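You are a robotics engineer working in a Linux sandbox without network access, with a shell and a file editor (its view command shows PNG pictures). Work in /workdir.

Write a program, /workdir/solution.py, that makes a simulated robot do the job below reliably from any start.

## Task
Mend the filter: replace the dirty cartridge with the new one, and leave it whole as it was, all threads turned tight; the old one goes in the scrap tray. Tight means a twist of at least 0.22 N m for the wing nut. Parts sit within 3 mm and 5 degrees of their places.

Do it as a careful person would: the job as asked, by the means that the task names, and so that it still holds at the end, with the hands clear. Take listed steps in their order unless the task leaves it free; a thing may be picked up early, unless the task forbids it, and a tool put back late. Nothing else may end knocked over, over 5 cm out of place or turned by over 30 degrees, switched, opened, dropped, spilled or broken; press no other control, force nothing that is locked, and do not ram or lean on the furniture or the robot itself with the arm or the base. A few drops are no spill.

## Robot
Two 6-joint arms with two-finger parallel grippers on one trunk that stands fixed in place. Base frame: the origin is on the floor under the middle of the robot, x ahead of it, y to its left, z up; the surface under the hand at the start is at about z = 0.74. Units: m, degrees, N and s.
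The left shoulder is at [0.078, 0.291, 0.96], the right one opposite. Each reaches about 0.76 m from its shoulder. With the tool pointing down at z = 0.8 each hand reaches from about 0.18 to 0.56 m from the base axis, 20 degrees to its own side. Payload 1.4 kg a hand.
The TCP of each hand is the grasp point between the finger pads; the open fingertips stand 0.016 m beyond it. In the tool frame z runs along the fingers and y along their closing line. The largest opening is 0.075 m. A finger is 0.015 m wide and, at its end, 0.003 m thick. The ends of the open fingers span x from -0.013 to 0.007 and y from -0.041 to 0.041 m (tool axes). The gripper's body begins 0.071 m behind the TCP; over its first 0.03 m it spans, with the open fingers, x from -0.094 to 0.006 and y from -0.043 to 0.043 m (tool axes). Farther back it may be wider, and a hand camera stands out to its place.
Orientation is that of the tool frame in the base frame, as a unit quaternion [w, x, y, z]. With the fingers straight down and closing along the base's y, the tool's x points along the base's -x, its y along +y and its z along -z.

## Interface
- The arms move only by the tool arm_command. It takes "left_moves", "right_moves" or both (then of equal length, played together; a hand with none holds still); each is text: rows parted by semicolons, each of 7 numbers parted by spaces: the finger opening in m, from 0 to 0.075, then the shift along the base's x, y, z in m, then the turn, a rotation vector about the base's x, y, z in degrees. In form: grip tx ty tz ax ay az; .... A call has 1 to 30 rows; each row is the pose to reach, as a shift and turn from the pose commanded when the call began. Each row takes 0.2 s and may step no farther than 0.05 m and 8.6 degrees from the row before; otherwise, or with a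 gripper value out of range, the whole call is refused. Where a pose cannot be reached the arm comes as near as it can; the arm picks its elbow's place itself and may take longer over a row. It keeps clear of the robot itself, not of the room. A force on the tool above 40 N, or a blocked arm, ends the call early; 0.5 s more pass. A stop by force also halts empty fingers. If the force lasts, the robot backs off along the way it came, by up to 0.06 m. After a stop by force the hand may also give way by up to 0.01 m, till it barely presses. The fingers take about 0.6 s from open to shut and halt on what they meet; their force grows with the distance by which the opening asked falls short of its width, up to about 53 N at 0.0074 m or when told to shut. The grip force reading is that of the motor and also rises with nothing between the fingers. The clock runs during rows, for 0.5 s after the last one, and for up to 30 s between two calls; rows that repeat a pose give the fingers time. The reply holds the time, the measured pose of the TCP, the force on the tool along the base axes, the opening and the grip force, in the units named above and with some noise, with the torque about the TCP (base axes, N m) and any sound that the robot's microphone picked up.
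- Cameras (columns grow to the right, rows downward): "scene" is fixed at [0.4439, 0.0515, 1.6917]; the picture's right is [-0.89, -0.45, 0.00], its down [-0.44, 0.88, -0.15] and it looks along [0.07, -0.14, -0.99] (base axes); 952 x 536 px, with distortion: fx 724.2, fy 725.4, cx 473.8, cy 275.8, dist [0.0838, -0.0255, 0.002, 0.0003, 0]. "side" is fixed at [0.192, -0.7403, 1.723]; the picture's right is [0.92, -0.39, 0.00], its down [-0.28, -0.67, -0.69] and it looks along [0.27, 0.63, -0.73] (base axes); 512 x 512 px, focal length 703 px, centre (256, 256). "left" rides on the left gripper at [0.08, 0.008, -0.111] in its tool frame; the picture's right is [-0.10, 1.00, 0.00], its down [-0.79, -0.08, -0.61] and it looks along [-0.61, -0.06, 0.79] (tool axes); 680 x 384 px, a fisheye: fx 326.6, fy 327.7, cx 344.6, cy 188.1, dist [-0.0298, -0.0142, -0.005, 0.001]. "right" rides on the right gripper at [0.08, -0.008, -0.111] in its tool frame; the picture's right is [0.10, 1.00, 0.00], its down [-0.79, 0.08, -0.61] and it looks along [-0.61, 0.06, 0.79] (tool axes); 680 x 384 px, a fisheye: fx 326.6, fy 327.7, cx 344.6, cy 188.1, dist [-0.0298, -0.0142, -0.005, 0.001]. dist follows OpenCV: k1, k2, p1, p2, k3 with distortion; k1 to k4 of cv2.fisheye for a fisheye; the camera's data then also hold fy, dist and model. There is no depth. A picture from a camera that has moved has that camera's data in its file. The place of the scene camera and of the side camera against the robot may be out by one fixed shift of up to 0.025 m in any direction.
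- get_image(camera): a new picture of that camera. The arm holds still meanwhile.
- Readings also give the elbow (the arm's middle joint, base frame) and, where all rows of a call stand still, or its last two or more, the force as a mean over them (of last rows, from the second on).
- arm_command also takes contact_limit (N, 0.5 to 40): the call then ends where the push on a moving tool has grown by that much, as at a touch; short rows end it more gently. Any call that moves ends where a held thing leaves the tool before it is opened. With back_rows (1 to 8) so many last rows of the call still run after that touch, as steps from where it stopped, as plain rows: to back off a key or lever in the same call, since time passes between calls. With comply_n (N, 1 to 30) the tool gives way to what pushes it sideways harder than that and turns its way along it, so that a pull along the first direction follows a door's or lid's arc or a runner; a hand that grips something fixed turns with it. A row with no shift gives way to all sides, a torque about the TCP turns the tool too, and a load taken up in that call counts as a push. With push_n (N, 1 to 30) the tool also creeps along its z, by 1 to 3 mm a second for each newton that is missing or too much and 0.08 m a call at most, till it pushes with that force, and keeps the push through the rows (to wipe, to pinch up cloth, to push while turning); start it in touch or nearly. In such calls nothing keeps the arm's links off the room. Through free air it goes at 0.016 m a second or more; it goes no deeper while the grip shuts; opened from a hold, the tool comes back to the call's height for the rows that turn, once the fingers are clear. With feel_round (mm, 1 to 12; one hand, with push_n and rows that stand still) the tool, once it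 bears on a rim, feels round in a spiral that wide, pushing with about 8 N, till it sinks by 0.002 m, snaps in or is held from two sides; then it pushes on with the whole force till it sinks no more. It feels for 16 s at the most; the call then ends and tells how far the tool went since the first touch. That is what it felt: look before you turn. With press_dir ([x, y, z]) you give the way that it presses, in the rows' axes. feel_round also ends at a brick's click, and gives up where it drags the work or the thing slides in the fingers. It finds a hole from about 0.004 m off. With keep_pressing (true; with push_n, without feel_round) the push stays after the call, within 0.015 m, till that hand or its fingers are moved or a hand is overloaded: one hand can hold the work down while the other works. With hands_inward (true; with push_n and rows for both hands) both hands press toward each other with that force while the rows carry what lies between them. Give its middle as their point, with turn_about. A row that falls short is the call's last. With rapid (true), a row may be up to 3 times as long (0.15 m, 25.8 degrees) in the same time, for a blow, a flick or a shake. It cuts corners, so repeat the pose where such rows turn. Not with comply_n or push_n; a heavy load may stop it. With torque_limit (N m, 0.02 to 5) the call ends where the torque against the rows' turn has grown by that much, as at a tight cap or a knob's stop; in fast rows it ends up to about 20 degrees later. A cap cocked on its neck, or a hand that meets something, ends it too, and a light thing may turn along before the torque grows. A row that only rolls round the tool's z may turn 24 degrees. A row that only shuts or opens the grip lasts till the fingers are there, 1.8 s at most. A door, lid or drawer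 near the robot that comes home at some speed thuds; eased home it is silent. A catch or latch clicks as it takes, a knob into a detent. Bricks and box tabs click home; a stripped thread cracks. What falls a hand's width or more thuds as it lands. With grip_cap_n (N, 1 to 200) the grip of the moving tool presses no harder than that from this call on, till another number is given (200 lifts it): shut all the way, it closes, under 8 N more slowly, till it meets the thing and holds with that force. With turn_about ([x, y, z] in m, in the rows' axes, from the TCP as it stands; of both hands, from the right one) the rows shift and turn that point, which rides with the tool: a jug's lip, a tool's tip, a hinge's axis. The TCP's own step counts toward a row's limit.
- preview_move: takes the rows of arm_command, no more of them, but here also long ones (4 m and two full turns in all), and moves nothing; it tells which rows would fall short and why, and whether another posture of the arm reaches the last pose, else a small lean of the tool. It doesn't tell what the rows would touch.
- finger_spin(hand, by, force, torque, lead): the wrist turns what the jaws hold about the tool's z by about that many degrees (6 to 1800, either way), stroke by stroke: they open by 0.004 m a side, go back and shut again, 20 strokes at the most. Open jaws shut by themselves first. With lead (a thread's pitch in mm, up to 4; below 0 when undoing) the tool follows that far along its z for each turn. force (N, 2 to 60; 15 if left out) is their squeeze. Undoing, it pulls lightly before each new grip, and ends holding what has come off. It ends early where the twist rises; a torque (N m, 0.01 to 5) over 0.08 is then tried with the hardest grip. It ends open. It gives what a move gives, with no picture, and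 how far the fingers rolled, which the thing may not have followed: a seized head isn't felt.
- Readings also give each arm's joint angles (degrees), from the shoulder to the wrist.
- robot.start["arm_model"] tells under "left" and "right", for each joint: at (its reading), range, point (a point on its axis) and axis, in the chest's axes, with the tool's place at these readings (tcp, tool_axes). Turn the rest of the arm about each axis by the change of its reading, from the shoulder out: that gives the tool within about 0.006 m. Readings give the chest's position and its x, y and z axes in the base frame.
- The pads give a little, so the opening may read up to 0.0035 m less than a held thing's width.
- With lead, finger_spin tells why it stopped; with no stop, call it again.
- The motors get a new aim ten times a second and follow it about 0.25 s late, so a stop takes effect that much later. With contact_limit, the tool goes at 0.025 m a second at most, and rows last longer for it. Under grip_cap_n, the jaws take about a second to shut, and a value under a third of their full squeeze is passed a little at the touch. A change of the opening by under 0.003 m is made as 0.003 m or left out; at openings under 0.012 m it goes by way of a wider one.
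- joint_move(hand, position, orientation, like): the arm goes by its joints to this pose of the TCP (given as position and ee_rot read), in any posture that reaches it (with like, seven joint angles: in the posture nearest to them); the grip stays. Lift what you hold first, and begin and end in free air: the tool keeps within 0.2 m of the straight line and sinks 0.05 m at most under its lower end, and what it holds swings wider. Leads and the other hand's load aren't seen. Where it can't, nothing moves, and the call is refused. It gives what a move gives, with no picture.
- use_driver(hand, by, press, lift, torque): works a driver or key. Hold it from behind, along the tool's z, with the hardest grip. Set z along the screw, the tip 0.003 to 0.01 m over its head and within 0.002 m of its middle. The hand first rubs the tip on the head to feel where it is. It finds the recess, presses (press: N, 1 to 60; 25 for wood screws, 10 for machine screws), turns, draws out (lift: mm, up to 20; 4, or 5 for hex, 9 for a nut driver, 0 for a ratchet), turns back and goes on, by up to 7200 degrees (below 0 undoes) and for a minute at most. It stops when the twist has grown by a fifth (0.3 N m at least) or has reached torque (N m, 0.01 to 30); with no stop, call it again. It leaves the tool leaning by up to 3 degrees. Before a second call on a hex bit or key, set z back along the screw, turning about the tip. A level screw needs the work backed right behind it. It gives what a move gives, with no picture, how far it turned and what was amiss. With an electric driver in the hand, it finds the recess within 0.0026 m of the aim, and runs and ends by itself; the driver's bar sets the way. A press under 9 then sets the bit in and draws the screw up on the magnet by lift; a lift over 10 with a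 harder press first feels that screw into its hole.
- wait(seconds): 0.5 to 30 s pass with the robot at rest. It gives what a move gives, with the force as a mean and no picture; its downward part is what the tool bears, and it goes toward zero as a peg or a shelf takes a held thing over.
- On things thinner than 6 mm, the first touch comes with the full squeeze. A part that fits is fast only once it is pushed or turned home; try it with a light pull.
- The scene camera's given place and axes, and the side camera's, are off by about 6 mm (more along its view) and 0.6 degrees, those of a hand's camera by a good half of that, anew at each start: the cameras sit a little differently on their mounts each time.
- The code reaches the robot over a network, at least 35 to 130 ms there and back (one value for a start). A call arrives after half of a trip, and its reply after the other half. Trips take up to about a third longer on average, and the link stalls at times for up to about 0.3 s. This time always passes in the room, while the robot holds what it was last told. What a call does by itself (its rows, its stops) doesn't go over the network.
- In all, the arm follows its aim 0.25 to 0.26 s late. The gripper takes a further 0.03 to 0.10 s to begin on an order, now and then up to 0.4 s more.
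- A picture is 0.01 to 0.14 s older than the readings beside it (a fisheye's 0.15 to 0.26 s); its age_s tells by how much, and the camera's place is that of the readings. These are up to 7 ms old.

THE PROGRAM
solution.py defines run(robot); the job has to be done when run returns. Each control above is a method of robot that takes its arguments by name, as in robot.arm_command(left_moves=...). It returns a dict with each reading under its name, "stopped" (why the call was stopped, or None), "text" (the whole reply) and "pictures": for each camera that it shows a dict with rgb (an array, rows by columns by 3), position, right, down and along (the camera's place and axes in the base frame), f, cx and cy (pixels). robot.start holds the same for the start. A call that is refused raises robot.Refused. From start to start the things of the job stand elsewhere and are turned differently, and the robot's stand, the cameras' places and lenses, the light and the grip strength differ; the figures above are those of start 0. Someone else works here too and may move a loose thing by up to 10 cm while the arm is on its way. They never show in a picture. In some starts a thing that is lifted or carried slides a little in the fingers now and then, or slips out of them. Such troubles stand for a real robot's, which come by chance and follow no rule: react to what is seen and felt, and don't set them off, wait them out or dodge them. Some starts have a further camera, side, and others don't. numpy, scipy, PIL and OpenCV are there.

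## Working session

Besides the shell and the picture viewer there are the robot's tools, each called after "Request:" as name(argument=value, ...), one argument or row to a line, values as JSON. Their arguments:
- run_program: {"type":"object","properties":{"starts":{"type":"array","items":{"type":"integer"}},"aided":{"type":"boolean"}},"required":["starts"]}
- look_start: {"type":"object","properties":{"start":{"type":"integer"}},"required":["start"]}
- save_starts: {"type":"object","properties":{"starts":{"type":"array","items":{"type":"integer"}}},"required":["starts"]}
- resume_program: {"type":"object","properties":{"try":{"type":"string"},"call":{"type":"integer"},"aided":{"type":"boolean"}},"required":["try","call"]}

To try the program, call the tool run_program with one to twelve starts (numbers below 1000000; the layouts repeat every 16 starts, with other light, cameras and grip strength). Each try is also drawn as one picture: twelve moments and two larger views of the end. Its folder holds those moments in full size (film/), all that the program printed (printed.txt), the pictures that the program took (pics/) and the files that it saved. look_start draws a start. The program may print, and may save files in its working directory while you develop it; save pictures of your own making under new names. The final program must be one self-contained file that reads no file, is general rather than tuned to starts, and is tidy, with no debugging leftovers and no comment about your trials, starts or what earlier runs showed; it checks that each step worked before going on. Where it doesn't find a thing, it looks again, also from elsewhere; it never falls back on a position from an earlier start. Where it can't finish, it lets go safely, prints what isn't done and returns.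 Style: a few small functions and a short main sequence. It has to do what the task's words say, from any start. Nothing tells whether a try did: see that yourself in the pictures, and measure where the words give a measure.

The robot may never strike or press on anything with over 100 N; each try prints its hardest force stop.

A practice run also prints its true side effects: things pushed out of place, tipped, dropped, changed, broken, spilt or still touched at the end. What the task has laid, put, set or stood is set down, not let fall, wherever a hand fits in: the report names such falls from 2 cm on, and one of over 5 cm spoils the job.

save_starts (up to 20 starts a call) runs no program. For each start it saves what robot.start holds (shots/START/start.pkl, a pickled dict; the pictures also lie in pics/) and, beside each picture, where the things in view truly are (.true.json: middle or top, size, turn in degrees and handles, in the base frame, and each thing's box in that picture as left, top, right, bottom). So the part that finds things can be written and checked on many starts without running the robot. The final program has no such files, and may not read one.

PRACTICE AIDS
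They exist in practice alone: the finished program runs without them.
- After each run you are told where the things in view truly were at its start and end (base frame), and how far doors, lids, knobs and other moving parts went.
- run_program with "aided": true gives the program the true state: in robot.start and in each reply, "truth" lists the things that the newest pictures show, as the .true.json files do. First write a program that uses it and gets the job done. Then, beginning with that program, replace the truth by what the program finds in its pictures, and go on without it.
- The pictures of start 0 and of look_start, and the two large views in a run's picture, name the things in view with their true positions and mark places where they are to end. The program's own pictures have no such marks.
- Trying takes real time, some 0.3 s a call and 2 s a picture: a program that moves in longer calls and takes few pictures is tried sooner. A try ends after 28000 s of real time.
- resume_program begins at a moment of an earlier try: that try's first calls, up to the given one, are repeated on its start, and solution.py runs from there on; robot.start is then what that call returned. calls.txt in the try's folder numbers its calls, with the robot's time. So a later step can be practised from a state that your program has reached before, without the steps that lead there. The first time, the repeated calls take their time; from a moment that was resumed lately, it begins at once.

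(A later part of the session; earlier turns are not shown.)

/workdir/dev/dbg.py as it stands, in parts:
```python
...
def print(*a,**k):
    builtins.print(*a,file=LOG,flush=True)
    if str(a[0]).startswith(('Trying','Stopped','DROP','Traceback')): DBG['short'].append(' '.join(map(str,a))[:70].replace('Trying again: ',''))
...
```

```bash
cd /workdir/runs; ls; ls 016_start16 | head -20; ls 016_start16 | wc -l; wc -l 016_start*/log.txt; cat 016_start16/log.txt | cut -c1-220 | head -150
```

```text
002_start0
003_start0
003_start1
003_start2
005_start0
006_start0
007_start0
008_start0
009_start0
010_start0
011_start0
012_start0
013_start0
014_start1
014_start2
014_start3
015_start10
015_start11
015_start12
015_start13
015_start14
015_start2
015_start4
015_start5
015_start6
015_start7
015_start8
015_start9
016_start16
016_start17
016_start18
016_start19
016_start20
016_start21
016_start22
016_start23
016_start24
016_start25
016_start26
016_start27
calls.txt
ck0.pkl
ck1.pkl
ck10.pkl
ck2.pkl
ck3.pkl
ck4.pkl
ck5.pkl
ck6.pkl
ck7.pkl
ck8.pkl
ck9.pkl
ckc212.pkl
ckc261.pkl
ckc314.pkl
ckc393.pkl
ckc439.pkl
ckc445.pkl
ckc452.pkl
ckc463.pkl
113
   154 016_start16/log.txt
   222 016_start17/log.txt
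   127 016_start18/log.txt
   166 016_start19/log.txt
   273 016_start20/log.txt
   196 016_start21/log.txt
   101 016_start22/log.txt
   202 016_start23/log.txt
   223 016_start24/log.txt
   279 016_start25/log.txt
   176 016_start26/log.txt
   167 016_start27/log.txt
  2286 total
STEP 0 find the filter call 0 t 1
  [5] tray [  53. -233.    4.] [50.0, -230.0, 16.0, -90.0, 0]
  site [504.  48. 740.] -0.0 [('wing nut', [-115.0, 30.0]), ('spring', [-100.0, -45.0]), ('cover', [-190.0, -80.0]), ('new cartridge', [0.0, 180.0]), ('dirty cartridge', [-100.0, -200.0])]
STEP 1 sight the left hand call 5 t 6
  calibrated [ 0.1 -0.2  1.   4.4  0.5  1.1] [26.1 -2.1  0.3] [ 0.  -0.2  0.8] [ 1.6  0.9 -4.5] [-0.4  0.2 -0.2] 0.55
STEP 2 take off the wing nut call 18 t 20
  [20] spot wing nut [  0.5   0.1 110.2] yaw 1 tilt 0.4 share [0.31, 0.31, 0.27, 0.25] marks 0.42 true [0.0, -0.0, 121.0, -90.0, 0] err [ 0.5  0.1 -0.8] 
  [23] nut wing nut [  0.    0.  109.4] yaw -1 tilt 0.0 share [0.32] marks 0.27 true [0.0, -0.0, 121.0, -90.0, 0] err [ 0.   0.  -1.6] 
     stroke 1 lead 6 False  open 15.6 F[-8.5  6.6  0.4] Tz -0.08
  [31] nut wing nut [  0.    0.  110.4] yaw 132 tilt 0.0 share [0.5] marks 0.26 true [0.0, -0.0, 121.0, 41.0, 0] err [ 0.   0.  -0.6] 
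     stroke 1 lead 6 True  open 38.4 F[ 2.9 -1.7  2.8] Tz -0.08
  [40] nut wing nut [  0.    0.  111.2] yaw 161 tilt 0.0 share [0.5] marks 0.40 true [0.0, -0.0, 122.0, 71.0, 0] err [ 0.   0.  -0.8] 
  [55] nut wing nut [  0.    0.  111.3] yaw 128 tilt 0.0 share [0.48] marks 0.26 true [0.0, -0.0, 122.0, -142.0, 0] err [ 0.   0.  -0.7] 
  [68] nut wing nut [  0.    0.  111.7] yaw 129 tilt 0.0 share [0.5] marks 0.27 true [0.0, -0.0, 123.0, 38.0, 0] err [ 0.   0.  -1.3] 
  [82] nut wing nut [  0.    0.  112.5] yaw 128 tilt 0.0 share [0.48] marks 0.27 true [0.0, -0.0, 123.0, -143.0, 0] err [ 0.   0.  -0.5] 
  [96] nut wing nut [  0.    0.  113.3] yaw 129 tilt 0.0 share [0.51] marks 0.26 true [0.0, -0.0, 124.0, 38.0, 0] err [ 0.   0.  -0.7] 
  [109] nut wing nut [  0.    0.  114.1] yaw 129 tilt 0.0 share [0.51] marks 0.26 true [0.0, -0.0, 125.0, -142.0, 0] err [ 0.   0.  -0.9] 
  [123] nut wing nut [  0.    0.  114.5] yaw 129 tilt 0.0 share [0.51] marks 0.27 true [0.0, -0.0, 125.0, 38.0, 0] err [ 0.   0.  -0.5] 
  [137] nut wing nut [  0.    0.  115.3] yaw 129 tilt 0.0 share [0.57] marks 0.26 true [0.0, -0.0, 126.0, -142.0, 0] err [ 0.   0.  -0.7] 
  [152] nut wing nut [  0.    0.  115.9] yaw 129 tilt 0.0 share [0.56] marks 0.27 true [0.0, -0.0, 126.0, 38.0, 0] err [ 0.   0.  -0.1] 
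  [167] nut wing nut [  0.    0.  116.5] yaw 129 tilt 0.0 share [0.59] marks 0.26 true [0.0, -0.0, 127.0, -142.0, 0] err [ 0.   0.  -0.5] 
  [181] nut wing nut [  0.    0.  117.1] yaw 130 tilt 0.0 share [0.57] marks 0.27 true [0.0, -0.0, 128.0, 38.0, 0] err [ 0.   0.  -0.9] 
  [187] hold wing nut [  0.7  -1.  117.3] yaw 37 tilt 1.5 share [0.6, 0.59] marks 0.32 true [0.0, -0.0, 128.0, 126.0, 0] err [ 0.5 -1.2 -0.7] moved [-1.  -1.1 -0.3  0.1 -1.5  1.5] open 38.8 F[-5.7  4.  -3.3] Tz 0.01
  [197] nut wing nut [  0.    0.  117.7] yaw 128 tilt 0.0 share [0.58] marks 0.27 true [0.0, -0.0, 128.0, -144.0, 0] err [ 0.   0.  -0.3] 
  [204] hold wing nut [  0.7  -0.5 125.3] yaw 38 tilt 0.4 share [0.6, 0.6] marks 0.31 true [0.0, 1.0, 137.0, -52.0, 1] err [ 0.7 -1.5 -1.7] moved [-1.  -1.5 -0.7  0.5 -0.7  1.2] open 38.4 F[-2.9  1.9 -1.8] Tz 0.02
  [208] hold wing nut [  0.3  -0.4 147. ] yaw 38 tilt 0.7 share [0.63, 0.63] marks 0.27 true [-1.0, 1.0, 158.0, -52.0, 1] err [ 1.4 -1.3 -1. ] moved [ 0.  -0.   0.1 -0.1  1.1  0. ] open 38.4 F[-4.   2.7 -1.6] Tz -0.02
  [208] chose [(0, 0)] at [-121.2   34.2   19.3] yaw-heading 1 pitch 22 roll -0 room 26
     # 210 arm_command ['heard: thud']
DROP wing nut [-104.   30.  151.]
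Trying again: the held thing left the tool.
  [215] spot wing nut [-81.9  26.7  -0. ] yaw 167 tilt 0.0 share [0.6, 0.4, 0.3, 0.2] marks 0.53 true [-82.0, 27.0, 10.0, -104.0, 0] err [ 0.1 -0.3 -0. ] 
  [215] chose [(0, 1)] at [-85.8  27.7  20.1] yaw-heading 20 pitch 30 roll 0 room 18
  [219] spot wing nut [-82.4  26.6  -0.1] yaw 166 tilt 0.0 share [0.65] marks 0.44 true [-82.0, 27.0, 10.0, -104.0, 0] err [-0.5 -0.4 -0.1] 
  [235] hold wing nut [-83.9  28.   11.8] yaw -14 tilt 1.7 share [0.49, 0.48] marks 0.27 true [-83.0, 29.0, 23.0, -104.0, 1] err [-0.6 -1.1 -1.2] moved [ 2.  -0.9  0.4  0.1  1.9  1. ] open 38.4 F[ 0.6 -0.1 -2.6] Tz -0.03
  [235] chose [(0, 1)] at [-117.4   29.6   22.1] yaw-heading 46 pitch 32 roll -1 room 36
  [239] hold wing nut [-116.9   27.2   40.3] yaw 9 tilt 1.6 share [0.61, 0.6] marks 0.36 true [-116.0, 28.0, 51.0, -81.0, 2] err [-1.2 -0.8 -0.7] moved [-0.   0.  -0.5 -0.  -1.3  0.1] open 38.4 F[ 0.4 -0.3  0.2] Tz 0.03
  [261] let go wing nut at [-115.7   28.3    0.5] tilt 0.4
  [265] spot wing nut [-114.4   29.5    0.5] yaw 11 tilt 0.4 share [0.59] marks 0.54 true [-114.0, 30.0, 10.0, -80.0, 0] err [-0.5 -0.5  0.5] 
STEP 3 take off the cover call 265 t 208
  [268] spot cover [-0.  0. 30.] yaw -4 tilt 0.1 share [0.6] marks 0.46 true [0.0, -0.0, 70.0, -90.0, 0] err [-0.  -0.   0.5] 
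  [268] chose [(0, 0)] at [-3.5  2.  84.2] yaw-heading 0 pitch 28 roll 0 room 79
  [272] spot cover [-0.2 -0.1 30. ] yaw -7 tilt 0.5 share [0.43, 0.43, 0.41, 0.2] marks 0.25 true [0.0, -0.0, 70.0, -90.0, 0] err [-0.5  0.1  0.5] 
  [311] hold cover [ -0.3   0.4 151.2] yaw -31 tilt 0.3 share [0.55, 0.55] marks 0.12 true [0.0, 1.0, 193.0, -90.0, 0] err [-0.4 -0.8 -1.3] moved [ 0.8  1.  -0.1 -0.6  0.9  0.4] open 64.4 F[-2.2  1.  -1.8] Tz -0.01
  [311] chose [(0, 0)] at [-192.1  -76.6   54.8] yaw-heading 0 pitch 28 roll -0 room 65
     # 312 arm_command ['heard: thud']
DROP cover [-191.  -82.  148.]
Trying again: the held thing left the tool.
  [317] spot cover None share [0.0] marks 0.60 true [-273.0, 111.0, 32.0, 33.0, 90] 
  [320] spot cover None share [0.1, 0.1, 0.08, 0.0] marks 0.45 true [-273.0, 111.0, 32.0, 33.0, 90] 
  [324] spot cover None share [0.0] marks 0.21 true [-273.0, 111.0, 32.0, 33.0, 90] 
  [327] spot cover None share [0.15, 0.08, 0.08, 0.07] marks 0.56 true [-273.0, 111.0, 32.0, 33.0, 90] 
  [330] spot cover None share [0.17, 0.12, 0.1, 0.07] marks 0.50 true [-273.0, 111.0, 32.0, 33.0, 90] 
  [333] spot cover None share [0.19, 0.12, 0.08, 0.0] marks 0.58 true [-273.0, 111.0, 32.0, 33.0, 90] 
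  [336] spot cover None share [0.22, 0.16, 0.1, 0.0] marks 0.33 true [-273.0, 111.0, 32.0, 33.0, 90] 
  [339] spot cover [-294.5  144.5   33. ] yaw -58 tilt 90.0 share [0.61, 0.25, 0.2, 0.0] marks 0.42 true [-273.0, 111.0, 32.0, 33.0, 90] err [ 0.1 -0.7  0.9] 
  [339] chose [(0, 1)] at [-270.7  106.8   37.2] yaw-heading -14 pitch -40 roll 0 room 32
  [343] spot cover [-296.5  145.8   35.7] yaw -58 tilt 90.5 share [0.55] marks 0.33 true [-273.0, 111.0, 32.0, 33.0, 90] err [-1.7  0.7  3.4] 
  [367] hold cover [-293.5  142.6   43.9] yaw -58 tilt 89.8 share [0.54, 0.54] marks 0.17 true [-270.0, 108.0, 40.0, 43.0, 89] err [-1.9  0.4  4. ] moved [ 0.5 -0.  -0.2 -0.1  0.8  0.3] open 64.0 F[ 1.9 -1.2 -2.5] Tz -0.
  [367] chose [(0, 2)] at [-189.   -75.3   44.8] yaw-heading -45 pitch 51 roll -0 room 12
  [371] hold cover [-195.6  -74.5   30.8] yaw -99 tilt 1.4 share [0.41, 0.41] marks 0.08 true [-196.0, -73.0, 72.0, 73.0, 1] err [ 1.  -2.2 -0.7] moved [-0.3 -0.1  1.   0.  -0.  -0.2] open 64.0 F[-3.4  2.   0.6] Tz 0.06
  [393] let go cover at [-189.   -81.3   -0.2] tilt 0.4
  [397] spot cover [-188.7  -78.2   -0.2] yaw -102 tilt 0.3 share [0.65] marks 0.60 true [-189.0, -77.0, 40.0, 73.0, 0] err [ 0.2 -1.   0.3] 
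STEP 4 take off the spring call 397 t 311
  [400] spot spring [-0.5  0.7 74.7] yaw 15 tilt 0.6 share [0.47, 0.47] marks 0.48 true [0.0, -0.0, 83.0, -90.0, 0] err [-0.6  0.7  0.7] 
  [400] chose [(0, 0)] at [-4.   2.7 96.3] yaw-heading 0 pitch 22 roll 0 room 80
  [404] spot spring [-1.2  0.9 75.5] yaw 17 tilt 1.5 share [0.33, 0.33] marks 0.33 true [0.0, -0.0, 83.0, -90.0, 0] err [-1.4  1.   1.5] 
  [435] hold spring [ -0.9   1.8 144.1] yaw -30 tilt 0.4 share [0.46, 0.45] marks 0.28 true [0.0, -0.0, 152.0, -90.0, 0] err [-0.8  1.8  1.1] moved [ 0.   0.6 -1.3 -0.1  1.8 -0.1] open 23.2 F[-1.   0.4 -0.3] Tz -0.01
  [435] chose [(0, 0)] at [-103.3  -42.3   21. ] yaw-heading -0 pitch 22 roll -0 room 10
     # 437 arm_command ['heard: thud']
DROP spring [-101.  -43.  149.]
Trying again: the held thing left the tool.
  [442] spot spring None share [0.05] marks 0.55 true [-25.0, -149.0, 12.0, -178.0, 90] 
  [445] spot spring [ -35.3 -141.6   11.4] yaw -92 tilt 89.0 share [0.47, 0.38, 0.24, 0.1] marks 0.54 true [-25.0, -149.0, 12.0, -178.0, 90] err [-10.7  -1.6  -0.5] 
Trying again: the left hand has no room for the spring.
  [448] spot spring [ -34.9 -142.1   11.2] yaw -83 tilt 89.0 share [0.45, 0.4, 0.39, 0.24] marks 0.47 true [-25.0, -149.0, 12.0, -178.0, 90] err [-8.8 -2.  -0.7] 
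  [448] chose [(0, 2)] at [ -34.2 -148.2   17.9] yaw-heading -37 pitch 28 roll 0 room 0
  [452] spot spring [ -25.4 -156.4   13.1] yaw 93 tilt 87.8 share [0.52, 0.32, 0.21, 0.18] marks 0.07 true [-25.0, -149.0, 12.0, -178.0, 90] err [-0.9  1.5  1.4] 
Trying again: the spring is no longer where it was.
  [456] spot spring None share [0.39, 0.34, 0.27, 0.14] marks 0.41 true [-25.0, -149.0, 12.0, -178.0, 90] 
  [459] spot spring [ -26.  -159.7   12.8] yaw 100 tilt 87.2 share [0.57] marks 0.58 true [-25.0, -149.0, 12.0, -178.0, 90] err [-2.5 -1.8  1.2] 
  [459] chose [(1, 3)] at [ -28.9 -142.1   19.8] yaw-heading -35 pitch 28 roll 0 room -1
  [463] spot spring [ -28.  -152.     8.9] yaw 90 tilt 90.7 share [0.47, 0.32, 0.18, 0.16] marks 0.08 true [-25.0, -149.0, 12.0, -178.0, 90] err [-3.   6.  -3.2] 
Trying again: the spring is no longer where it was.
  [467] spot spring [ -25.6 -139.9   11.7] yaw -89 tilt 90.4 share [0.49, 0.37, 0.19, 0.18] marks 0.46 true [-25.0, -149.0, 12.0, -178.0, 90] err [-0.5  0.1 -0.3] 
Trying again: the left hand has no room for the spring.
Stopped (going on) the spring did not get to its place
STEP 5 clear the left hand call 467 t 370
STEP 6 sight the right hand call 469 t 371
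  calibrated [-0.1  0.4  0.6  1.6 -0.1  1.1] [13.3 -4.7  4.5] [ 0.1  0.  -0.1] [ 0.8 -1.   4.5] [-0.2  0.2 -0.4] 0.53
STEP 7 put the dirty cartridge in the scrap tray call 483 t 386
  [486] spot dirty cartridge [ 0.1  0.5 29. ] yaw 2 tilt 0.4 share [0.56] marks 0.52 true [-1.0, -0.0, 52.0, -90.0, 0] err [ 1.1  0.3 -1. ] 
  [486] chose [(0, 0)] at [-3.1 -2.3 59.8] yaw-heading 0 pitch 34 roll 0 room 28
  [490] spot dirty cartridge [ 0.   0.6 29. ] yaw 1 tilt 0.5 share [0.47, 0.47, 0.22, 0.17] marks 0.23 true [-1.0, -0.0, 52.0, -90.0, 0] err [ 1.   0.4 -1. ] 
  [533] hold dirty cartridge [ -1.2  -0.6 146.5] yaw 39 tilt 0.4 share [0.59, 0.59] marks 0.14 true [-2.0, -1.0, 170.0, -90.0, 0] err [ 0.8  0.3 -1.5] moved [ 1.   0.3 -0.9 -0.1  0.4 -0.1] open 46.0 F[-0.6 -0.1 -2.2] Tz 
  [536] tray [  51. -231.    4.] [50.0, -230.0, 16.0, -90.0, 0]
  [536] chose [(0, 0)] at [  48.6 -231.9   35.4] yaw-heading -0 pitch 34 roll -0 room 44
     # 537 arm_command ['heard: thud']
DROP dirty cartridge [  34. -214.  158.]
Trying again: the held thing left the tool.
  [542] spot dirty cartridge None share [0.27, 0.21, 0.18, 0.18] marks 0.55 true [-148.0, -141.0, 24.0, 102.0, 90] 
  [545] spot dirty cartridge None share [0.33, 0.26, 0.22, 0.16] marks 0.40 true [-148.0, -141.0, 24.0, 102.0, 90] 
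  [549] spot dirty cartridge None share [0.22, 0.18, 0.13, 0.13] marks 0.32 true [-148.0, -141.0, 24.0, 102.0, 90] 
  [552] spot dirty cartridge [-126.3 -137.2   22.1] yaw -168 tilt 90.0 share [0.4, 0.21, 0.16, 0.12] marks 0.54 true [-148.0, -141.0, 24.0, 102.0, 90] err [ 0.2 -0.7 -1.9] 
  [552] chose [(0, 1)] at [-152.  -142.6   21.7] yaw-heading -25 pitch 50 roll 0 room -4
  [556] spot dirty cartridge [-130.1 -137.9   23.6] yaw -169 tilt 89.1 share [0.42, 0.15, 0.09, 0.06] marks 0.29 true [-148.0, -141.0, 24.0, 102.0, 90] err [-3.7 -1.3 -0.1] 
Trying again: the fingers do not get down beside the dirty cartridge.
  [564] spot dirty cartridge [-125.5 -136.    21.3] yaw -169 tilt 92.8 share [0.61] marks 0.54 true [-148.0, -141.0, 24.0, 102.0, 90] err [ 0.9  1.  -3.7] 
  [564] chose [(0, 1)] at [-150.6 -140.6   22.6] yaw-heading -26 pitch 12 roll 0 room -4
  [568] spot dirty cartridge [-127.5 -137.2   22.8] yaw -168 tilt 89.7 share [0.71] marks 0.38 true [-148.0, -141.0, 24.0, 102.0, 90] err [-1.  -0.7 -1.1] 
  [587] hold dirty cartridge [-130.9 -140.5   36.1] yaw 12 tilt 89.3 share [0.5, 0.33] marks 0.17 true [-149.0, -143.0, 36.0, 102.0, 90] err [-3.4 -1.9  0.4] moved [ 1.1 -1.5 -2.3 -0.   0.1  0. ] open 46.0 F[ 0.5  0.7 -1
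  [591] tray [  51. -231.    4.] [50.0, -230.0, 16.0, -90.0, 0]
  [591] chose [(1, 4)] at [  47.1 -228.7   26.3] yaw-heading -46 pitch 12 roll -0 room 13
  [594] hold dirty cartridge [  71.5 -240.8   66.1] yaw -31 tilt 90.7 share [0.51, 0.51] marks 0.09 true [53.0, -229.0, 66.0, 60.0, 89] err [-0.3 -0.5 -0.2] moved [-0.3 -0.1  0.1  0.  -0.2  0.2] open 46.0 F[-0.1  0.2  0.
  [616] let go dirty cartridge at [  71.4 -241.6   27.2] tilt 90.5
  [620] spot dirty cartridge [  77.4 -237.2   25.1] yaw -32 tilt 91.8 share [0.57] marks 0.56 true [57.0, -225.0, 28.0, 59.0, 90] err [ 1.9 -0.3 -3.6] 
  [623] tray [  52. -231.    4.] [50.0, -230.0, 16.0, -90.0, 0]
STEP 8 clear the right hand call 623 t 478
STEP 9 fit the new cartridge call 625 t 479
  [628] spot new cartridge [ 61.2 118.9  -0.1] yaw -2 tilt 0.1 share [0.43, 0.34, 0.0] marks 0.58 true [62.0, 118.0, 22.0, -121.0, 0] err [-0.8  0.9 -0.1] 
  [628] chose [(0, 0)] at [ 57.3 120.   33.2] yaw-heading 0 pitch 28 roll 0 room 31
  [632] spot new cartridge [ 61.6 118.4  -0.8] yaw -2 tilt 0.1 share [0.37] marks 0.39 true [62.0, 118.0, 22.0, -121.0, 0] err [-0.3  0.4 -0.8] 
  [654] hold new cartridge [ 53.7 119.8   6.6] yaw -15 tilt 2.5 share [0.39, 0.39] marks 0.41 true [55.0, 119.0, 30.0, -121.0, 2] err [-0.4  0.5 -1.4] moved [-1.  -0.3 -0.6 -0.1  0.7 -0.2] open 45.6 F[-1.9  1.4 -1.7] Tz 
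     # 656 arm_command ['heard: thud']
DROP new cartridge [  9.  22. 145.]
Trying again: the held thing left the tool.
  [661] spot new cartridge [ 18.1 106.9  23.2] yaw 122 tilt 90.2 share [0.51, 0.11, 0.06, 0.03] marks 0.60 true [7.0, 126.0, 24.0, -149.0, 90] err [-0.5 -0.4 -0.9] 
  [661] chose [(0, 5)] at [  4.4 129.2  22.7] yaw-heading -42 pitch 48 roll 14 room 39
  [665] spot new cartridge [ 19.  107.6  23. ] yaw 121 tilt 90.8 share [0.38] marks 0.30 true [7.0, 126.0, 24.0, -149.0, 90] err [ 0.5  0.3 -1.4] 
  [692] hold new cartridge [ 12.  110.3  25.3] yaw -60 tilt 86.5 share [0.21, 0.21] marks 0.13 true [1.0, 129.0, 28.0, -147.0, 88] err [-0.2  0.1 -1.4] moved [-0.6  0.6  1.6  0.7  2.3  1.4] open 46.0 F[2.  0.7 1.4] Tz -0
  [692] chose [(0, 8)] at [  7.6 175.6  26.4] yaw-heading 91 pitch -38 roll 1 room 79
  [697] hold new cartridge [  8.4 172.9  37.4] yaw 79 tilt 1.9 share [0.21, 0.21] marks 0.23 true [8.0, 172.0, 60.0, 39.0, 4] err [-0.   0.3 -0.6] moved [-0.2  0.1  0.  -0.  -0.2 -0.1] open 46.0 F[1.3 1.1 0.1] Tz -0.03
  [720] let go new cartridge at [  7.2 172.6   0.3] tilt 0.2
  [725] spot new cartridge [  7.6 175.9   0.2] yaw 80 tilt 0.1 share [0.44] marks 0.60 true [8.0, 176.0, 22.0, 40.0, 0] err [-0.4 -0.   0.2] 
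  [725] chose [(0, 1)] at [  3.5 176.7  32.9] yaw-heading 0 pitch 36 roll 0 room 71
  [729] spot new cartridge [  7.9 176.   -0.8] yaw 80 tilt 0.1 share [0.46] marks 0.52 true [8.0, 176.0, 22.0, 40.0, 0] err [-0.1  0.  -0.8] 
  [749] hold new cartridge [  4.9 178.2   9.7] yaw -9 tilt 1.7 share [0.42, 0.42] marks 0.45 true [7.0, 177.0, 33.0, 41.0, 1] err [-1.4  1.2 -1.3] moved [ 2.1 -0.2 -0.3  0.1  1.  -0.6] open 46.0 F[ 6.1 -0.7 -3.7] Tz -0.0
  [753] hold new cartridge [ -2.2  -0.2 148.4] yaw -31 tilt 0.2 share [0.46, 0.45] marks 0.11 true [-1.0, -1.0, 171.0, 19.0, 1] err [-1.3  0.9 -0.6] moved [ 0.3  0.  -0.3  0.  -0.  -0.4] open 46.0 F[-1.7  1.2 -0.3] Tz 0.
  [780] hold new cartridge [ 0.9 -0.  57.6] yaw -31 tilt 0.2 share [0.42, 0.42] marks 0.26 true [1.0, -1.0, 80.0, 19.0, 1] err [-0.2  1.  -0.4] moved [-0.1  0.1  0.2 -0.2  0.1  0.1] open 46.0 F[ 0.5 -0.5  0.3] Tz -0.01
  [793] hold new cartridge [-0.5  0.2 37.5] yaw -31 tilt 0.0 share [0.42, 0.42] marks 0.29 true [0.0, -0.0, 60.0, 19.0, 1] err [-0.5  0.2 -0.5] moved [ 0.1  0.  -0.2 -0.1 -0.  -0.2] open 46.0 F[-1.   0.9  2.9] Tz 0.01
  [797] hold new cartridge [ 0.1  0.2 47.6] yaw -31 tilt 0.3 share [0.43, 0.43] marks 0.27 true [1.0, -1.0, 70.0, 19.0, 1] err [-0.9  1.1 -0.4] moved [-0.   0.1 -0.   0.  -0.   0.2] open 46.0 F[ 0.2 -0.3 -1.6] Tz -0.01
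  [806] hold new cartridge [-0.6  0.  37.5] yaw -30 tilt 0.4 share [0.43, 0.43] marks 0.30 true [0.0, -1.0, 60.0, 20.0, 1] err [-0.5  1.1 -0.5] moved [ 0.  -0.   0.1 -0.   0.2 -0.2] open 46.0 F[-0.6 -0.4  3.1] Tz -0.02
  [811] hold new cartridge [-1.3 -0.2 47.9] yaw -31 tilt 0.2 share [0.42, 0.42] marks 0.28 true [-1.0, -1.0, 70.0, 19.0, 1] err [-0.3  0.8 -0.1] moved [-0.   0.   0.   0.  -0.1  0.3] open 46.0 F[-0.6  0.6 -1.1] Tz 0.01
  [822] hold new cartridge [ 3.4 -1.  39.9] yaw -31 tilt 0.9 share [0.41, 0.41] marks 0.28 true [3.0, -1.0, 62.0, 20.0, 2] err [ 0.1  0.2 -0.1] moved [-0.1  0.   0.1 -0.1 -0.1 -0. ] open 46.0 F[-1.5  0.1  1.7] Tz 0.00
  [825] hold new cartridge [-0.7  1.3 49.3] yaw -31 tilt 0.2 share [0.42, 0.42] marks 0.28 true [0.0, 1.0, 72.0, 19.0, 1] err [-0.7  0.3 -0.7] moved [-0.  -0.1 -0.1 -0.  -0.  -0.4] open 46.0 F[ 1.5 -0.1 -1.5] Tz -0.01
  [840] hold new cartridge [-0.4  0.9 29.8] yaw -31 tilt 0.4 share [0.41, 0.37] marks 0.31 true [0.0, -0.0, 52.0, 19.0, 1] err [-0.4  0.7 -0.2] moved [ 0.4  0.2 -0.4 -0.2  0.3  0.3] open 46.0 F[-1.  -1.1  4.3] Tz 0.07
  [846] let go new cartridge at [-1.  -0.7 30.9] tilt 0.4
  [850] spot new cartridge [-0.3  0.1 30.3] yaw -29 tilt 0.3 share [0.37] marks 0.55 true [0.0, -0.0, 52.0, 19.0, 0] err [-0.3  0.2  0.3] 
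STEP 10 fit the spring call 850 t 602
  [853] spot spring [ -37.3 -154.5   11.5] yaw 42 tilt 89.5 share [0.52, 0.44, 0.39, 0.26] marks 0.41 true [-25.0, -149.0, 12.0, -178.0, 90] err [-5.6  0.5 -0.4] 
Trying again: the left hand has no room for the spring.
```

```bash
cd /workdir/runs; for s in 16 17 18 19 20 21 22 23 24 25 26 27; do echo "== $s"; grep -E "^(STEP|DROP|Trying|Stopped|Traceback)|REFUSED" 016_start$s/log.txt | python3 -c "
import sys,re
out=[];prev=''
for l in sys.stdin:
    l=l.strip()
    if l.startswith('STEP'): out.append('|S'+l.split()[1]); continue
    if l.startswith('DROP'): out.append('D'+re.sub(r'[ .]+',',',l[l.index('['):])); prev='D'; continue
    if 'left the tool' in l and prev=='D': prev=''; continue
    prev=''
    l=l.replace('Trying again: ','').replace('the ','').replace('is no longer where it was','MOVED').replace('hand has no room for','NOROOM').replace('is not to be seen','UNSEEN').replace('fingers do not get down beside','NOTDOWN').replace('dirty cartridge','dirty').replace('new cartridge','new').replace('did not get to its place','FAIL')
    out.append(l[:46])
print(' '.join(out))
"; done
```

```text
== 16
|S0 |S1 |S2 D[-104,30,151,] |S3 D[-191,-82,148,] |S4 D[-101,-43,149,] left NOROOM spring. spring MOVED. spring MOVED. left NOROOM spring. Stopped (going on) spring FAIL |S5 |S6 |S7 D[,34,-214,158,] NOTDOWN dirty. |S8 |S9 D[,9,22,145,] |S10 left NOROOM spring. left NOROOM spring. Stopped: spring FAIL. Not done: fit spring; fi
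== 17
|S0 |S1 |S2 D[-87,23,152,] |S3 D[-191,-80,149,] fell short. NOTDOWN cover. # 349 arm_command REFUSED row 1 steps farther  row 1 steps farther than a row can; nothing mo # 354 arm_command REFUSED row 1 steps farther  row 1 steps farther than a row can; nothing mo # 359 arm_command REFUSED row 1 steps farther  row 1 steps farther than a row can; nothing mo # 363 arm_command REFUSED row 1 steps farther  row 1 steps farther than a row can; nothing mo # 368 arm_command REFUSED row 1 steps farther  row 1 steps farther than a row can; nothing mo # 373 arm_command REFUSED row 1 steps farther  row 1 steps farther than a row can; nothing mo Stopped (going on) cover FAIL |S4 D[-63,-48,150,] spring UNSEEN. spring UNSEEN. Stopped (going on) spring FAIL |S5 |S6 |S7 D[,21,-196,163,] |S8 |S9 D[,8,64,146,] |S10 spring UNSEEN. spring UNSEEN. Stopped: spring FAIL. Not done: fit spring; fi
== 18
|S0 |S1 |S2 D[-59,17,148,] NOTDOWN wing nut. NOTDOWN wing nut. NOTDOWN wing nut. NOTDOWN wing nut. NOTDOWN wing nut. NOTDOWN wing nut. NOTDOWN wing nut. NOTDOWN wing nut. Stopped (going on) wing nut FAIL |S3 D[-126,-54,149,] fell short. cover MOVED. cover MOVED. fell short. # 467 arm_command REFUSED row 1 steps farther  row 1 steps farther than a row can; nothing mo # 468 arm_command REFUSED row 1 steps farther  row 1 steps farther than a row can; nothing mo # 469 arm_command REFUSED row 1 steps farther  row 1 steps farther than a row can; nothing mo # 470 arm_command REFUSED row 1 steps farther  row 1 steps farther than a row can; nothing mo Stopped (going on) cover FAIL |S4 # 471 arm_command REFUSED row 1 steps farther  row 1 steps farther than a row can; nothing mo # 472 arm_command REFUSED row 1 steps farther  row 1 steps farther than a row can; nothing mo # 473 arm_command REFUSED row 1 steps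 farther  row 1 steps farther than a row can; nothing mo # 474 arm_command REFUSED row 1 steps farther  row 1 steps farther than a row can; nothing mo # 475 arm_command REFUSED row 1 steps farther  row 1 steps farther than a row can; nothing mo # 476 arm_command REFUSED row 1 steps farther  row 1 steps farther than a row can; nothing mo # 477 arm_command REFUSED row 1 steps farther  row 1 steps farther than a row can; nothing mo # 478 arm_command REFUSED row 1 steps farther  row 1 steps farther than a row can; nothing mo # 479 arm_command REFUSED row 1 steps farther  row 1 steps farther than a row can; nothing mo Stopped (going on) spring FAIL |S5 # 480 arm_command REFUSED row 1 steps farther  Stopped: row 1 steps farther than a row can; n # 482 arm_command REFUSED row 1 steps farther 
== 19
|S0 |S1 |S2 D[-96,26,152,] |S3 D[-164,-72,147,] |S4 D[-115,-41,162,] |S5 |S6 |S7 D[,14,-196,164,] |S8 |S9 D[,-1,3,147,] new MOVED. new MOVED. |S10 D[,-3,-5,149,] left NOROOM spring. NOTDOWN spring. spring MOVED. spring MOVED. left NOROOM spring. Stopped: spring FAIL. Not done: fit spring; fi
== 20
|S0 |S1 |S2 D[-43,16,149,] fingers missed wing nut. NOTDOWN wing nut. NOTDOWN wing nut. fingers missed wing nut. left hand does not reach [-0.1 -0.1  0. ]. NOTDOWN wing nut. left NOROOM wing nut. left NOROOM wing nut. Stopped (going on) wing nut FAIL |S3 D[-104,-43,144,] cover MOVED. cover MOVED. stopped in row 5 (left hand): held thing left  cover MOVED. cover MOVED. cover MOVED. |S4 D[-86,3,147,] |S5 |S6 |S7 D[,-57,-121,188,] dirty is not in fingers. NOTDOWN dirty. NOTDOWN dirty. NOTDOWN dirty. NOTDOWN dirty. dirty MOVED. dirty MOVED. dirty MOVED. NOTDOWN dirty. Stopped (going on) dirty FAIL |S8 |S9 new MOVED. D[,82,253,138,] |S10 D[-133,-2,152,] spring does not go onto stud. spring MOVED.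 spring MOVED. spring UNSEEN. spring UNSEEN. Stopped: spring FAIL. Not done: fit spring; fi
== 21
|S0 |S1 |S2 D[-50,15,149,] |S3 D[-148,-63,147,] NOTDOWN cover. cover MOVED. NOTDOWN cover. fell short. NOTDOWN cover. cover MOVED. # 392 arm_command REFUSED row 1 steps farther  row 1 steps farther than a row can; nothing mo cover MOVED. Stopped (going on) cover FAIL |S4 D[-93,-52,152,] |S5 |S6 |S7 D[,-12,-165,168,] |S8 |S9 D[-26,67,148,] new MOVED. |S10 D[,1,1,147,] |S11 cover MOVED. NOTDOWN cover. cover MOVED. # 892 arm_command REFUSED row 1 steps farther  row 1 steps farther than a row can; nothing mo # 897 arm_command REFUSED row 1 steps farther  row 1 steps farther than a row can; nothing mo NOTDOWN cover. cover MOVED. cover MOVED. cover MOVED. Stopped: cover FAIL. Not done: fit cover; fit 
== 22
|S0 |S1 |S2 D[-114,32,152,] |S3 D[-190,-81,147,] NOTDOWN cover. NOTDOWN cover. fell short. # 377 arm_command REFUSED row 1 steps farther  row 1 steps farther than a row can; nothing mo # 378 arm_command REFUSED row 1 steps farther  row 1 steps farther than a row can; nothing mo # 379 arm_command REFUSED row 1 steps farther  row 1 steps farther than a row can; nothing mo # 380 arm_command REFUSED row 1 steps farther  row 1 steps farther than a row can; nothing mo # 381 arm_command REFUSED row 1 steps farther  row 1 steps farther than a row can; nothing mo Stopped (going on) cover FAIL |S4 # 382 arm_command REFUSED row 1 steps farther  row 1 steps farther than a row can; nothing mo # 383 arm_command REFUSED row 1 steps farther  row 1 steps farther than a row can; nothing mo # 384 arm_command REFUSED row 1 steps farther  row 1 steps farther than a row can; nothing mo # 385 arm_command REFUSED row 1 steps farther  row 1 steps farther than a row can; nothing mo # 386 arm_command REFUSED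 row 1 steps farther  row 1 steps farther than a row can; nothing mo # 387 arm_command REFUSED row 1 steps farther  row 1 steps farther than a row can; nothing mo # 388 arm_command REFUSED row 1 steps farther  row 1 steps farther than a row can; nothing mo # 389 arm_command REFUSED row 1 steps farther  row 1 steps farther than a row can; nothing mo # 390 arm_command REFUSED row 1 steps farther  row 1 steps farther than a row can; nothing mo Stopped (going on) spring FAIL |S5 # 391 arm_command REFUSED row 1 steps farther  Stopped: row 1 steps farther than a row can; n # 393 arm_command REFUSED row 1 steps farther 
== 23
|S0 |S1 |S2 D[-113,32,83,] |S3 D[-192,-81,143,] |S4 D[-100,-44,149,] |S5 |S6 |S7 D[,-16,-163,167,] dirty is not in fingers. |S8 |S9 stopped in row 4 (left hand): held thing left  D[,3,46,146,] |S10 D[-22,-11,145,] |S11 D[,1,1,146,] cover MOVED. cover MOVED. cover MOVED. cover MOVED. cover MOVED. cover MOVED. cover MOVED. cover MOVED. Stopped: cover FAIL. Not done: fit cover; fit 
== 24
|S0 |S1 |S2 D[-115,32,151,] |S3 cover is not in fingers. D[-190,-78,149,] |S4 D[-98,-46,85,] |S5 |S6 |S7 D[,-56,-116,190,] dirty is not in fingers. |S8 |S9 stopped in row 4 (left hand): held thing left  D[,0,27,147,] stopped in row 5 (left hand): held thing left  |S10 D[,-2,-1,149,] |S11 D[-64,-23,140,] cover MOVED. stopped in row 4 (left hand): held thing left  cover MOVED. # 1153 arm_command REFUSED row 1 steps farther row 1 steps farther than a row can; nothing mo # 1158 arm_command REFUSED row 1 steps farther row 1 steps farther than a row can; nothing mo # 1162 arm_command REFUSED row 1 steps farther row 1 steps farther than a row can; nothing mo # 1163 arm_command REFUSED row 1 steps farther row 1 steps farther than a row can; nothing mo # 1164 arm_command REFUSED row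 1 steps farther row 1 steps farther than a row can; nothing mo Stopped: cover FAIL. Not done: fit cover; fit  # 1166 arm_command REFUSED row 1 steps farther
== 25
|S0 |S1 |S2 D[-50,17,150,] wing nut MOVED. wing nut MOVED. wing nut MOVED. wing nut MOVED. wing nut MOVED. wing nut MOVED. wing nut MOVED. wing nut MOVED. Stopped (going on) wing nut FAIL |S3 D[-107,-43,149,] |S4 D[-101,-46,144,] |S5 |S6 |S7 D[,-57,-119,194,] dirty is not in fingers. dirty UNSEEN. dirty MOVED. dirty UNSEEN. Stopped (going on) dirty FAIL |S8 |S9 D[,40,119,142,] |S10 D[-100,-47,141,] spring does not go onto stud. |S11 D[,-1,-1,154,] NOTDOWN cover. NOTDOWN cover. |S12 fell short. fell short. wing nut MOVED. # 1361 arm_command REFUSED row 1 steps farther row 1 steps farther than a row can; nothing mo # 1362 arm_command REFUSED row 1 steps farther row 1 steps farther than a row can; nothing mo # 1363 arm_command REFUSED row 1 steps farther row 1 steps farther than a row can; nothing mo # 1364 arm_command REFUSED row 1 steps farther row 1 steps farther than a row can; nothing mo # 1365 arm_command REFUSED row 1 steps farther row 1 steps farther than a row can; nothing mo # 1366 arm_command REFUSED row 1 steps farther row 1 steps farther than a row can; nothing mo Stopped: wing nut FAIL. Not done: fit wing nut
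== 26
|S0 |S1 |S2 fell short. # 258 arm_command REFUSED row 1 steps farther  row 1 steps farther than a row can; nothing mo wing nut UNSEEN on stud. left NOROOM wing nut. Stopped (going on) wing nut FAIL |S3 D[-125,-58,159,] cover MOVED. cover MOVED. cover MOVED. cover MOVED. cover MOVED. cover MOVED. cover MOVED. cover MOVED. Stopped (going on) cover FAIL |S4 D[-79,-36,150,] left NOROOM spring. left NOROOM spring. Stopped (going on) spring FAIL |S5 |S6 |S7 D[,-62,-123,188,] dirty is not in fingers. |S8 |S9 D[,4,123,146,] |S10 left NOROOM spring. left NOROOM spring. Stopped: spring FAIL. Not done: fit spring; fi
== 27
|S0 |S1 |S2 D[-114,31,150,] |S3 D[-191,-81,150,] |S4 D[-104,-39,159,] |S5 |S6 |S7 D[,-59,-116,189,] dirty is not in fingers. |S8 |S9 D[,14,44,142,] |S10 D[-18,-11,150,] spring MOVED. spring MOVED. spring MOVED. spring MOVED. spring MOVED. spring MOVED. spring MOVED. NOTDOWN spring. Stopped: spring FAIL. Not done: fit spring; fi
```

```bash
cd /workdir/runs; sed -n 1,45p 016_start26/log.txt | cut -c1-230 | grep -v "nut wing nut" ; grep -n "" 016_start26/calls.txt | sed -n 236,262p | cut -c1-260
```

```text
STEP 0 find the filter call 0 t 0
  [4] tray [  53. -238.    4.] [50.0, -230.0, 16.0, -90.0, 0]
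  site [519.6  49.5 740. ] 1.0 [('wing nut', [-115.0, 30.0]), ('spring', [-100.0, -45.0]), ('cover', [-190.0, -80.0]), ('new cartridge', [0.0, 180.0]), ('dirty cartridge', [-100.0, -200.0])]
STEP 1 sight the left hand call 4 t 4
  calibrated [ 0.1 -0.2  0.5 -4.3  0.3 -0.3] [3.3 0.7 6. ] [-0.1 -0.2  1.1] [-2.1 -2.  -1.4] [-0.3  0.4 -0.1] 0.57
STEP 2 take off the wing nut call 18 t 14
  [21] spot wing nut [  0.6   0.  110.4] yaw 1 tilt 0.3 share [0.31, 0.31, 0.23, 0.2] marks 0.35 true [0.0, -0.0, 121.0, -90.0, 0] err [ 0.5  0.  -0.6] 
     stroke 1 lead 6 False  open 16.7 F[ 9.4 -5.5  1.9] Tz -0.03
     stroke 1 lead 6 True  open 38.5 F[ 0.2 -0.5 -0.1] Tz -0.05
  [188] hold wing nut [  2.2  -0.9 117. ] yaw 39 tilt 2.0 share [0.54, 0.52] marks 0.28 true [0.0, -0.0, 128.0, 130.0, 0] err [ 1.9 -1.1 -1.1] moved [-3.1 -2.7 -0.   0.9 -2.2  1. ] open 38.7 F[ 0.9 -0.4 -4.1] Tz -0.02
  [205] hold wing nut [  2.   -0.6 119.4] yaw 40 tilt 0.8 share [0.56, 0.55] marks 0.28 true [0.0, -0.0, 131.0, -50.0, 0] err [ 2.  -0.8 -1.6] moved [-1.8 -1.5  0.   0.2 -0.7  1.2] open 38.5 F[ 5.1 -3.3 -1.4] Tz 0.02
     # 214 arm_command ['stopped in row 12 (left hand): the held thing left the tool; the commanded pose is now the measured one']
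     stroke 1 lead 0 False stopped in row 12 (left hand): the held thing left the tool; open 7.3 F[ 7.4 -4.4  1.9] Tz 0.06
     # 222 arm_command ['stopped in row 7 (left hand): the held thing left the tool; the commanded pose is now the measured one']
     stroke 1 lead 0 False stopped in row 7 (left hand): the held thing left the tool;  open 0.0 F[ 4.9 -2.8  0.8] Tz 0.04
     stroke 1 lead 0 False missed open 59.2 F[-0.4 12.   8.8] Tz -0.04
Trying again: fell short.
  [238] spot wing nut [  0.7  -0.3 117.9] yaw 148 tilt 0.2 share [0.6] marks 0.38 true [0.0, -0.0, 128.0, -122.0, 0] err [ 0.6 -0.2 -0.1] 
     stroke 1 lead 6 True  open 38.3 F[-2.3  1.8 -5.5] Tz -0.09
  [249] hold wing nut [  0.3  -0.5 118.3] yaw -6 tilt 1.6 share [0.5, 0.5] marks 0.35 true [0.0, -0.0, 128.0, -92.0, 0] err [ 0.2 -0.3  0.3] moved [-1.4 -1.6  1.1  0.9 -0.4 -1.9] open 38.3 F[ 3.4 -1.1 -5.8] Tz -0.09
     # 258 arm_command REFUSED row 1 steps farther than a row can; nothing moved
Trying again: row 1 steps farther than a row can; nothing moved.
  [263] spot wing nut [  0.3  -0.5 118.2] yaw -0 tilt 0.6 share [0.57] marks 0.42 true [0.0, -0.0, 128.0, -91.0, 0] err [ 0.2 -0.5  0.2] 
     stroke 1 lead 6 False  open 16.1 F[ 9.4 -5.5  0.3] Tz -0.01
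     # 274 arm_command ['heard: thud']
236:236 424.9 s arm_command
237:237 425.9 s arm_command
238:238 425.9 s get_image
239:239 427.3 s arm_command
240:240 428.7 s arm_command
241:241 429.8 s arm_command
242:242 429.9 s get_image
243:243 431.6 s arm_command
244:244 432.5 s arm_command
245:245 433.5 s arm_command
246:246 434.6 s arm_command
247:247 436.2 s arm_command
248:248 437.2 s arm_command
249:249 437.2 s get_image
250:250 439.0 s arm_command
251:251 440.6 s arm_command
252:252 444.4 s arm_command
253:253 444.4 s get_image
254:254 446.2 s arm_command
255:255 447.2 s arm_command
256:256 448.1 s arm_command
257:257 449.5 s arm_command
258:258 450.8 s arm_command
259:259 452.0 s arm_command
260:260 454.9 s arm_command
261:261 455.9 s arm_command
262:262 456.0 s get_image
```

```bash
cd /workdir/runs; for s in 20 23 24; do echo == $s; grep -B3 -A2 -E "stopped in row . .left hand.: the held|S3xx" 016_start$s/log.txt | cut -c1-200; done; grep -B4 -A2 "cover is not in the fingers" 016_start24/log.txt | cut -c1-200
```

```text
== 20
  [214] spot wing nut [-92.8 -31.7  20. ] yaw -2 tilt 180.0 share [0.4, 0.28, 0.26, 0.23] marks 0.56 true [-94.0, -32.0, 10.0, 84.0, 180] err [ 1.2  0.3 -0. ] 
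  [214] chose [(0, 0)] at [-103.3  -31.4   23.9] yaw-heading 39 pitch 50 roll 0 room 42
  [218] spot wing nut [-95.1 -31.8  20. ] yaw -6 tilt 180.0 share [0.41] marks 0.30 true [-94.0, -32.0, 10.0, 84.0, 180] err [-1.1  0.2 -0. ] 
     # 229 arm_command ['stopped in row 2 (left hand): the held thing left the tool; the commanded pose is now the measured one']
Trying again: the fingers missed the wing nut.
  [235] spot wing nut [-69.2 -27.1   8.3] yaw -130 tilt 92.1 share [0.33, 0.3, 0.19, 0.14] marks 0.53 true [-74.0, -36.0, 8.0, 132.0, 101] err [-1.7  1.3 -0.1] 
--
  [448] spot cover [-341.4   17.8   27.7] yaw -1 tilt 90.4 share [0.33, 0.19, 0.07, 0.07] marks 0.14 true [-297.0, 17.0, 33.0, -91.0, 90] err [-3.9 -0.1 -5.6] 
  [475] hold cover [-340.6   18.9   38.1] yaw -1 tilt 90.8 share [0.35, 0.35] marks 0.00 true [-296.0, 19.0, 39.0, -91.0, 90] err [-4.1 -1.  -1.4] moved [ 2.3 -1.4 -2.7  0.1  0.3  0. ] open 64.2 F[ 1.
  [475] chose [(0, 7)] at [-182.6  -73.1   44.8] yaw-heading -45 pitch 51 roll 0 room 42
     # 476 arm_command ['stopped in row 5 (left hand): the held thing left the tool; the commanded pose is now the measured one']
Trying again: stopped in row 5 (left hand): the held thing left the tool; the commanded pose is now the measured one.
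  [482] spot cover None share [0.3, 0.16, 0.12, 0.01] marks 0.52 true [-299.0, -17.0, 32.0, -90.0, 90] 
  [485] spot cover None share [0.0] marks 0.41 true [-299.0, -17.0, 32.0, -90.0, 90] 
== 23
  [631] chose [(0, 0)] at [ 28.2 198.   33.2] yaw-heading 0 pitch 28 roll 0 room 67
  [635] spot new cartridge [ 32.  198.   -0.4] yaw -1 tilt 0.1 share [0.45] marks 0.50 true [32.0, 197.0, 22.0, -103.0, 0] err [ 0.   1.  -0.4] 
  [653] hold new cartridge [ 27.9 199.    9.8] yaw -6 tilt 2.1 share [0.45, 0.44] marks 0.40 true [29.0, 198.0, 32.0, -103.0, 1] err [-0.3  1.  -0.2] moved [ 0.7  0.  -0.6 -0.2  1.  -0.1] open 45.6 F[
     # 654 arm_command ['stopped in row 4 (left hand): the held thing left the tool; the commanded pose is now the measured one']
Trying again: stopped in row 4 (left hand): the held thing left the tool; the commanded pose is now the measured one.
  [660] spot new cartridge [ 24.6 200.2  -0.1] yaw -1 tilt 0.1 share [0.37] marks 0.59 true [25.0, 199.0, 22.0, -109.0, 0] err [-0.5  1.2 -0.1] 
  [660] chose [(0, 1)] at [ 20.3 200.6  32.6] yaw-heading 0 pitch 36 roll 0 room 90
== 24
  [263] spot cover [-0.  -0.1 29.7] yaw -1 tilt 0.3 share [0.62] marks 0.51 true [0.0, -0.0, 70.0, -90.0, 0] err [-0.1 -0.4  0.2] 
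  [263] chose [(0, 0)] at [-3.6  1.6 83.9] yaw-heading 0 pitch 28 roll 0 room 79
  [267] spot cover [-0.2 -0.3 30. ] yaw -1 tilt 0.6 share [0.44, 0.44, 0.44, 0.23] marks 0.27 true [0.0, -0.0, 70.0, -90.0, 0] err [-0.6 -0.2  0.5] 
     # 295 arm_command ['stopped in row 2 (left hand): the held thing left the tool; the commanded pose is now the measured one']
Trying again: the cover is not in the fingers.
  [301] spot cover [-0.4  0.5 30.5] yaw -1 tilt 0.5 share [0.62, 0.61, 0.49, 0.36] marks 0.61 true [0.0, -0.0, 70.0, -95.0, 0] err [-0.7  0.6  1. ] 
--
  [662] chose [(0, 0)] at [ 26.  224.1  33.2] yaw-heading 0 pitch 28 roll 0 room 72
  [666] spot new cartridge [ 29.6 224.8  -0.2] yaw 1 tilt 0.2 share [0.41] marks 0.44 true [30.0, 224.0, 22.0, -89.0, 0] err [-0.3  0.8 -0.2] 
  [683] hold new cartridge [ 23.9 225.4  -0.2] yaw -3 tilt 1.0 share [0.44, 0.2] marks 0.30 true [25.0, 224.0, 22.0, -88.0, 0] err [-0.8  1.4 -0.3] moved [ 4.  -1.   6.9 -0.  -0.4 -0. ] open 46.1 F[-0
     # 684 arm_command ['stopped in row 4 (left hand): the held thing left the tool; the commanded pose is now the measured one']
Trying again: stopped in row 4 (left hand): the held thing left the tool; the commanded pose is now the measured one.
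  [689] spot new cartridge [ 18.4 224.1  -0.1] yaw 2 tilt 0.1 share [0.46] marks 0.56 true [19.0, 223.0, 22.0, -81.0, 0] err [-0.6  1.1 -0.1] 
  [689] chose [(0, 1)] at [ 14.2 224.3  32.6] yaw-heading 0 pitch 36 roll 0 room 99
--
  [767] chose [(0, 3)] at [-43.2 176.   33.7] yaw-heading 0 pitch 18 roll 0 room 64
  [771] spot new cartridge [-39.9 175.7  -0.1] yaw -53 tilt 0.2 share [0.38] marks 0.45 true [-40.0, 175.0, 22.0, -146.0, 0] err [ 0.1  0.8 -0.1] 
  [789] hold new cartridge [-43.2 177.5  11.9] yaw -10 tilt 1.5 share [0.39, 0.39] marks 0.36 true [-42.0, 176.0, 33.0, -146.0, 1] err [-0.6  1.4  0.8] moved [ 0.3 -0.4 -2.1  0.3  0.8 -0.1] open 46.1 
     # 790 arm_command ['stopped in row 5 (left hand): the held thing left the tool; the commanded pose is now the measured one']
Trying again: stopped in row 5 (left hand): the held thing left the tool; the commanded pose is now the measured one.
  [796] spot new cartridge [-43.9 169.5  -0. ] yaw -7 tilt 0.1 share [0.45] marks 0.53 true [-44.0, 169.0, 22.0, -151.0, 0] err [ 0.1  0.6 -0. ] 
  [796] chose [(0, 4)] at [-47.8 168.2  33.2] yaw-heading 30 pitch 28 roll 0 room 66
--
  [1089] spot cover [-328.   154.5   35.7] yaw -30 tilt 91.0 share [0.58] marks 0.14 true [-286.0, 131.0, 33.0, -119.0, 90] err [-6.8  3.4  2.1] 
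  [1114] hold cover [-325.1  153.    44. ] yaw -30 tilt 89.9 share [0.52, 0.52] marks 0.00 true [-284.0, 129.0, 41.0, -119.0, 89] err [-5.9  3.9  3.1] moved [-0.1  0.2 -0.1 -0.1  0.1 -0.1] open 64.1 F
  [1114] chose [(0, 5)] at [-185.   -72.    44.9] yaw-heading -0 pitch 51 roll 0 room 52
     # 1115 arm_command ['stopped in row 4 (left hand): the held thing left the tool; the commanded pose is now the measured one']
Trying again: stopped in row 4 (left hand): the held thing left the tool; the commanded pose is now the measured one.
  [1125] spot cover None share [0.26, 0.12, 0.06, 0.0] marks 0.52 true [-284.0, 124.0, 33.0, -119.0, 90] 
  [1128] spot cover None share [0.0] marks 0.55 true [-284.0, 124.0, 33.0, -119.0, 90] 
  [263] spot cover [-0.  -0.1 29.7] yaw -1 tilt 0.3 share [0.62] marks 0.51 true [0.0, -0.0, 70.0, -90.0, 0] err [-0.1 -0.4  0.2] 
  [263] chose [(0, 0)] at [-3.6  1.6 83.9] yaw-heading 0 pitch 28 roll 0 room 79
  [267] spot cover [-0.2 -0.3 30. ] yaw -1 tilt 0.6 share [0.44, 0.44, 0.44, 0.23] marks 0.27 true [0.0, -0.0, 70.0, -90.0, 0] err [-0.6 -0.2  0.5] 
     # 295 arm_command ['stopped in row 2 (left hand): the held thing left the tool; the commanded pose is now the measured one']
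Trying again: the cover is not in the fingers.
  [301] spot cover [-0.4  0.5 30.5] yaw -1 tilt 0.5 share [0.62, 0.61, 0.49, 0.36] marks 0.61 true [0.0, -0.0, 70.0, -95.0, 0] err [-0.7  0.6  1. ] 
  [301] chose [(0, 1)] at [-4.4  2.7 84.2] yaw-heading 0 pitch 36 roll 0 room 72
```

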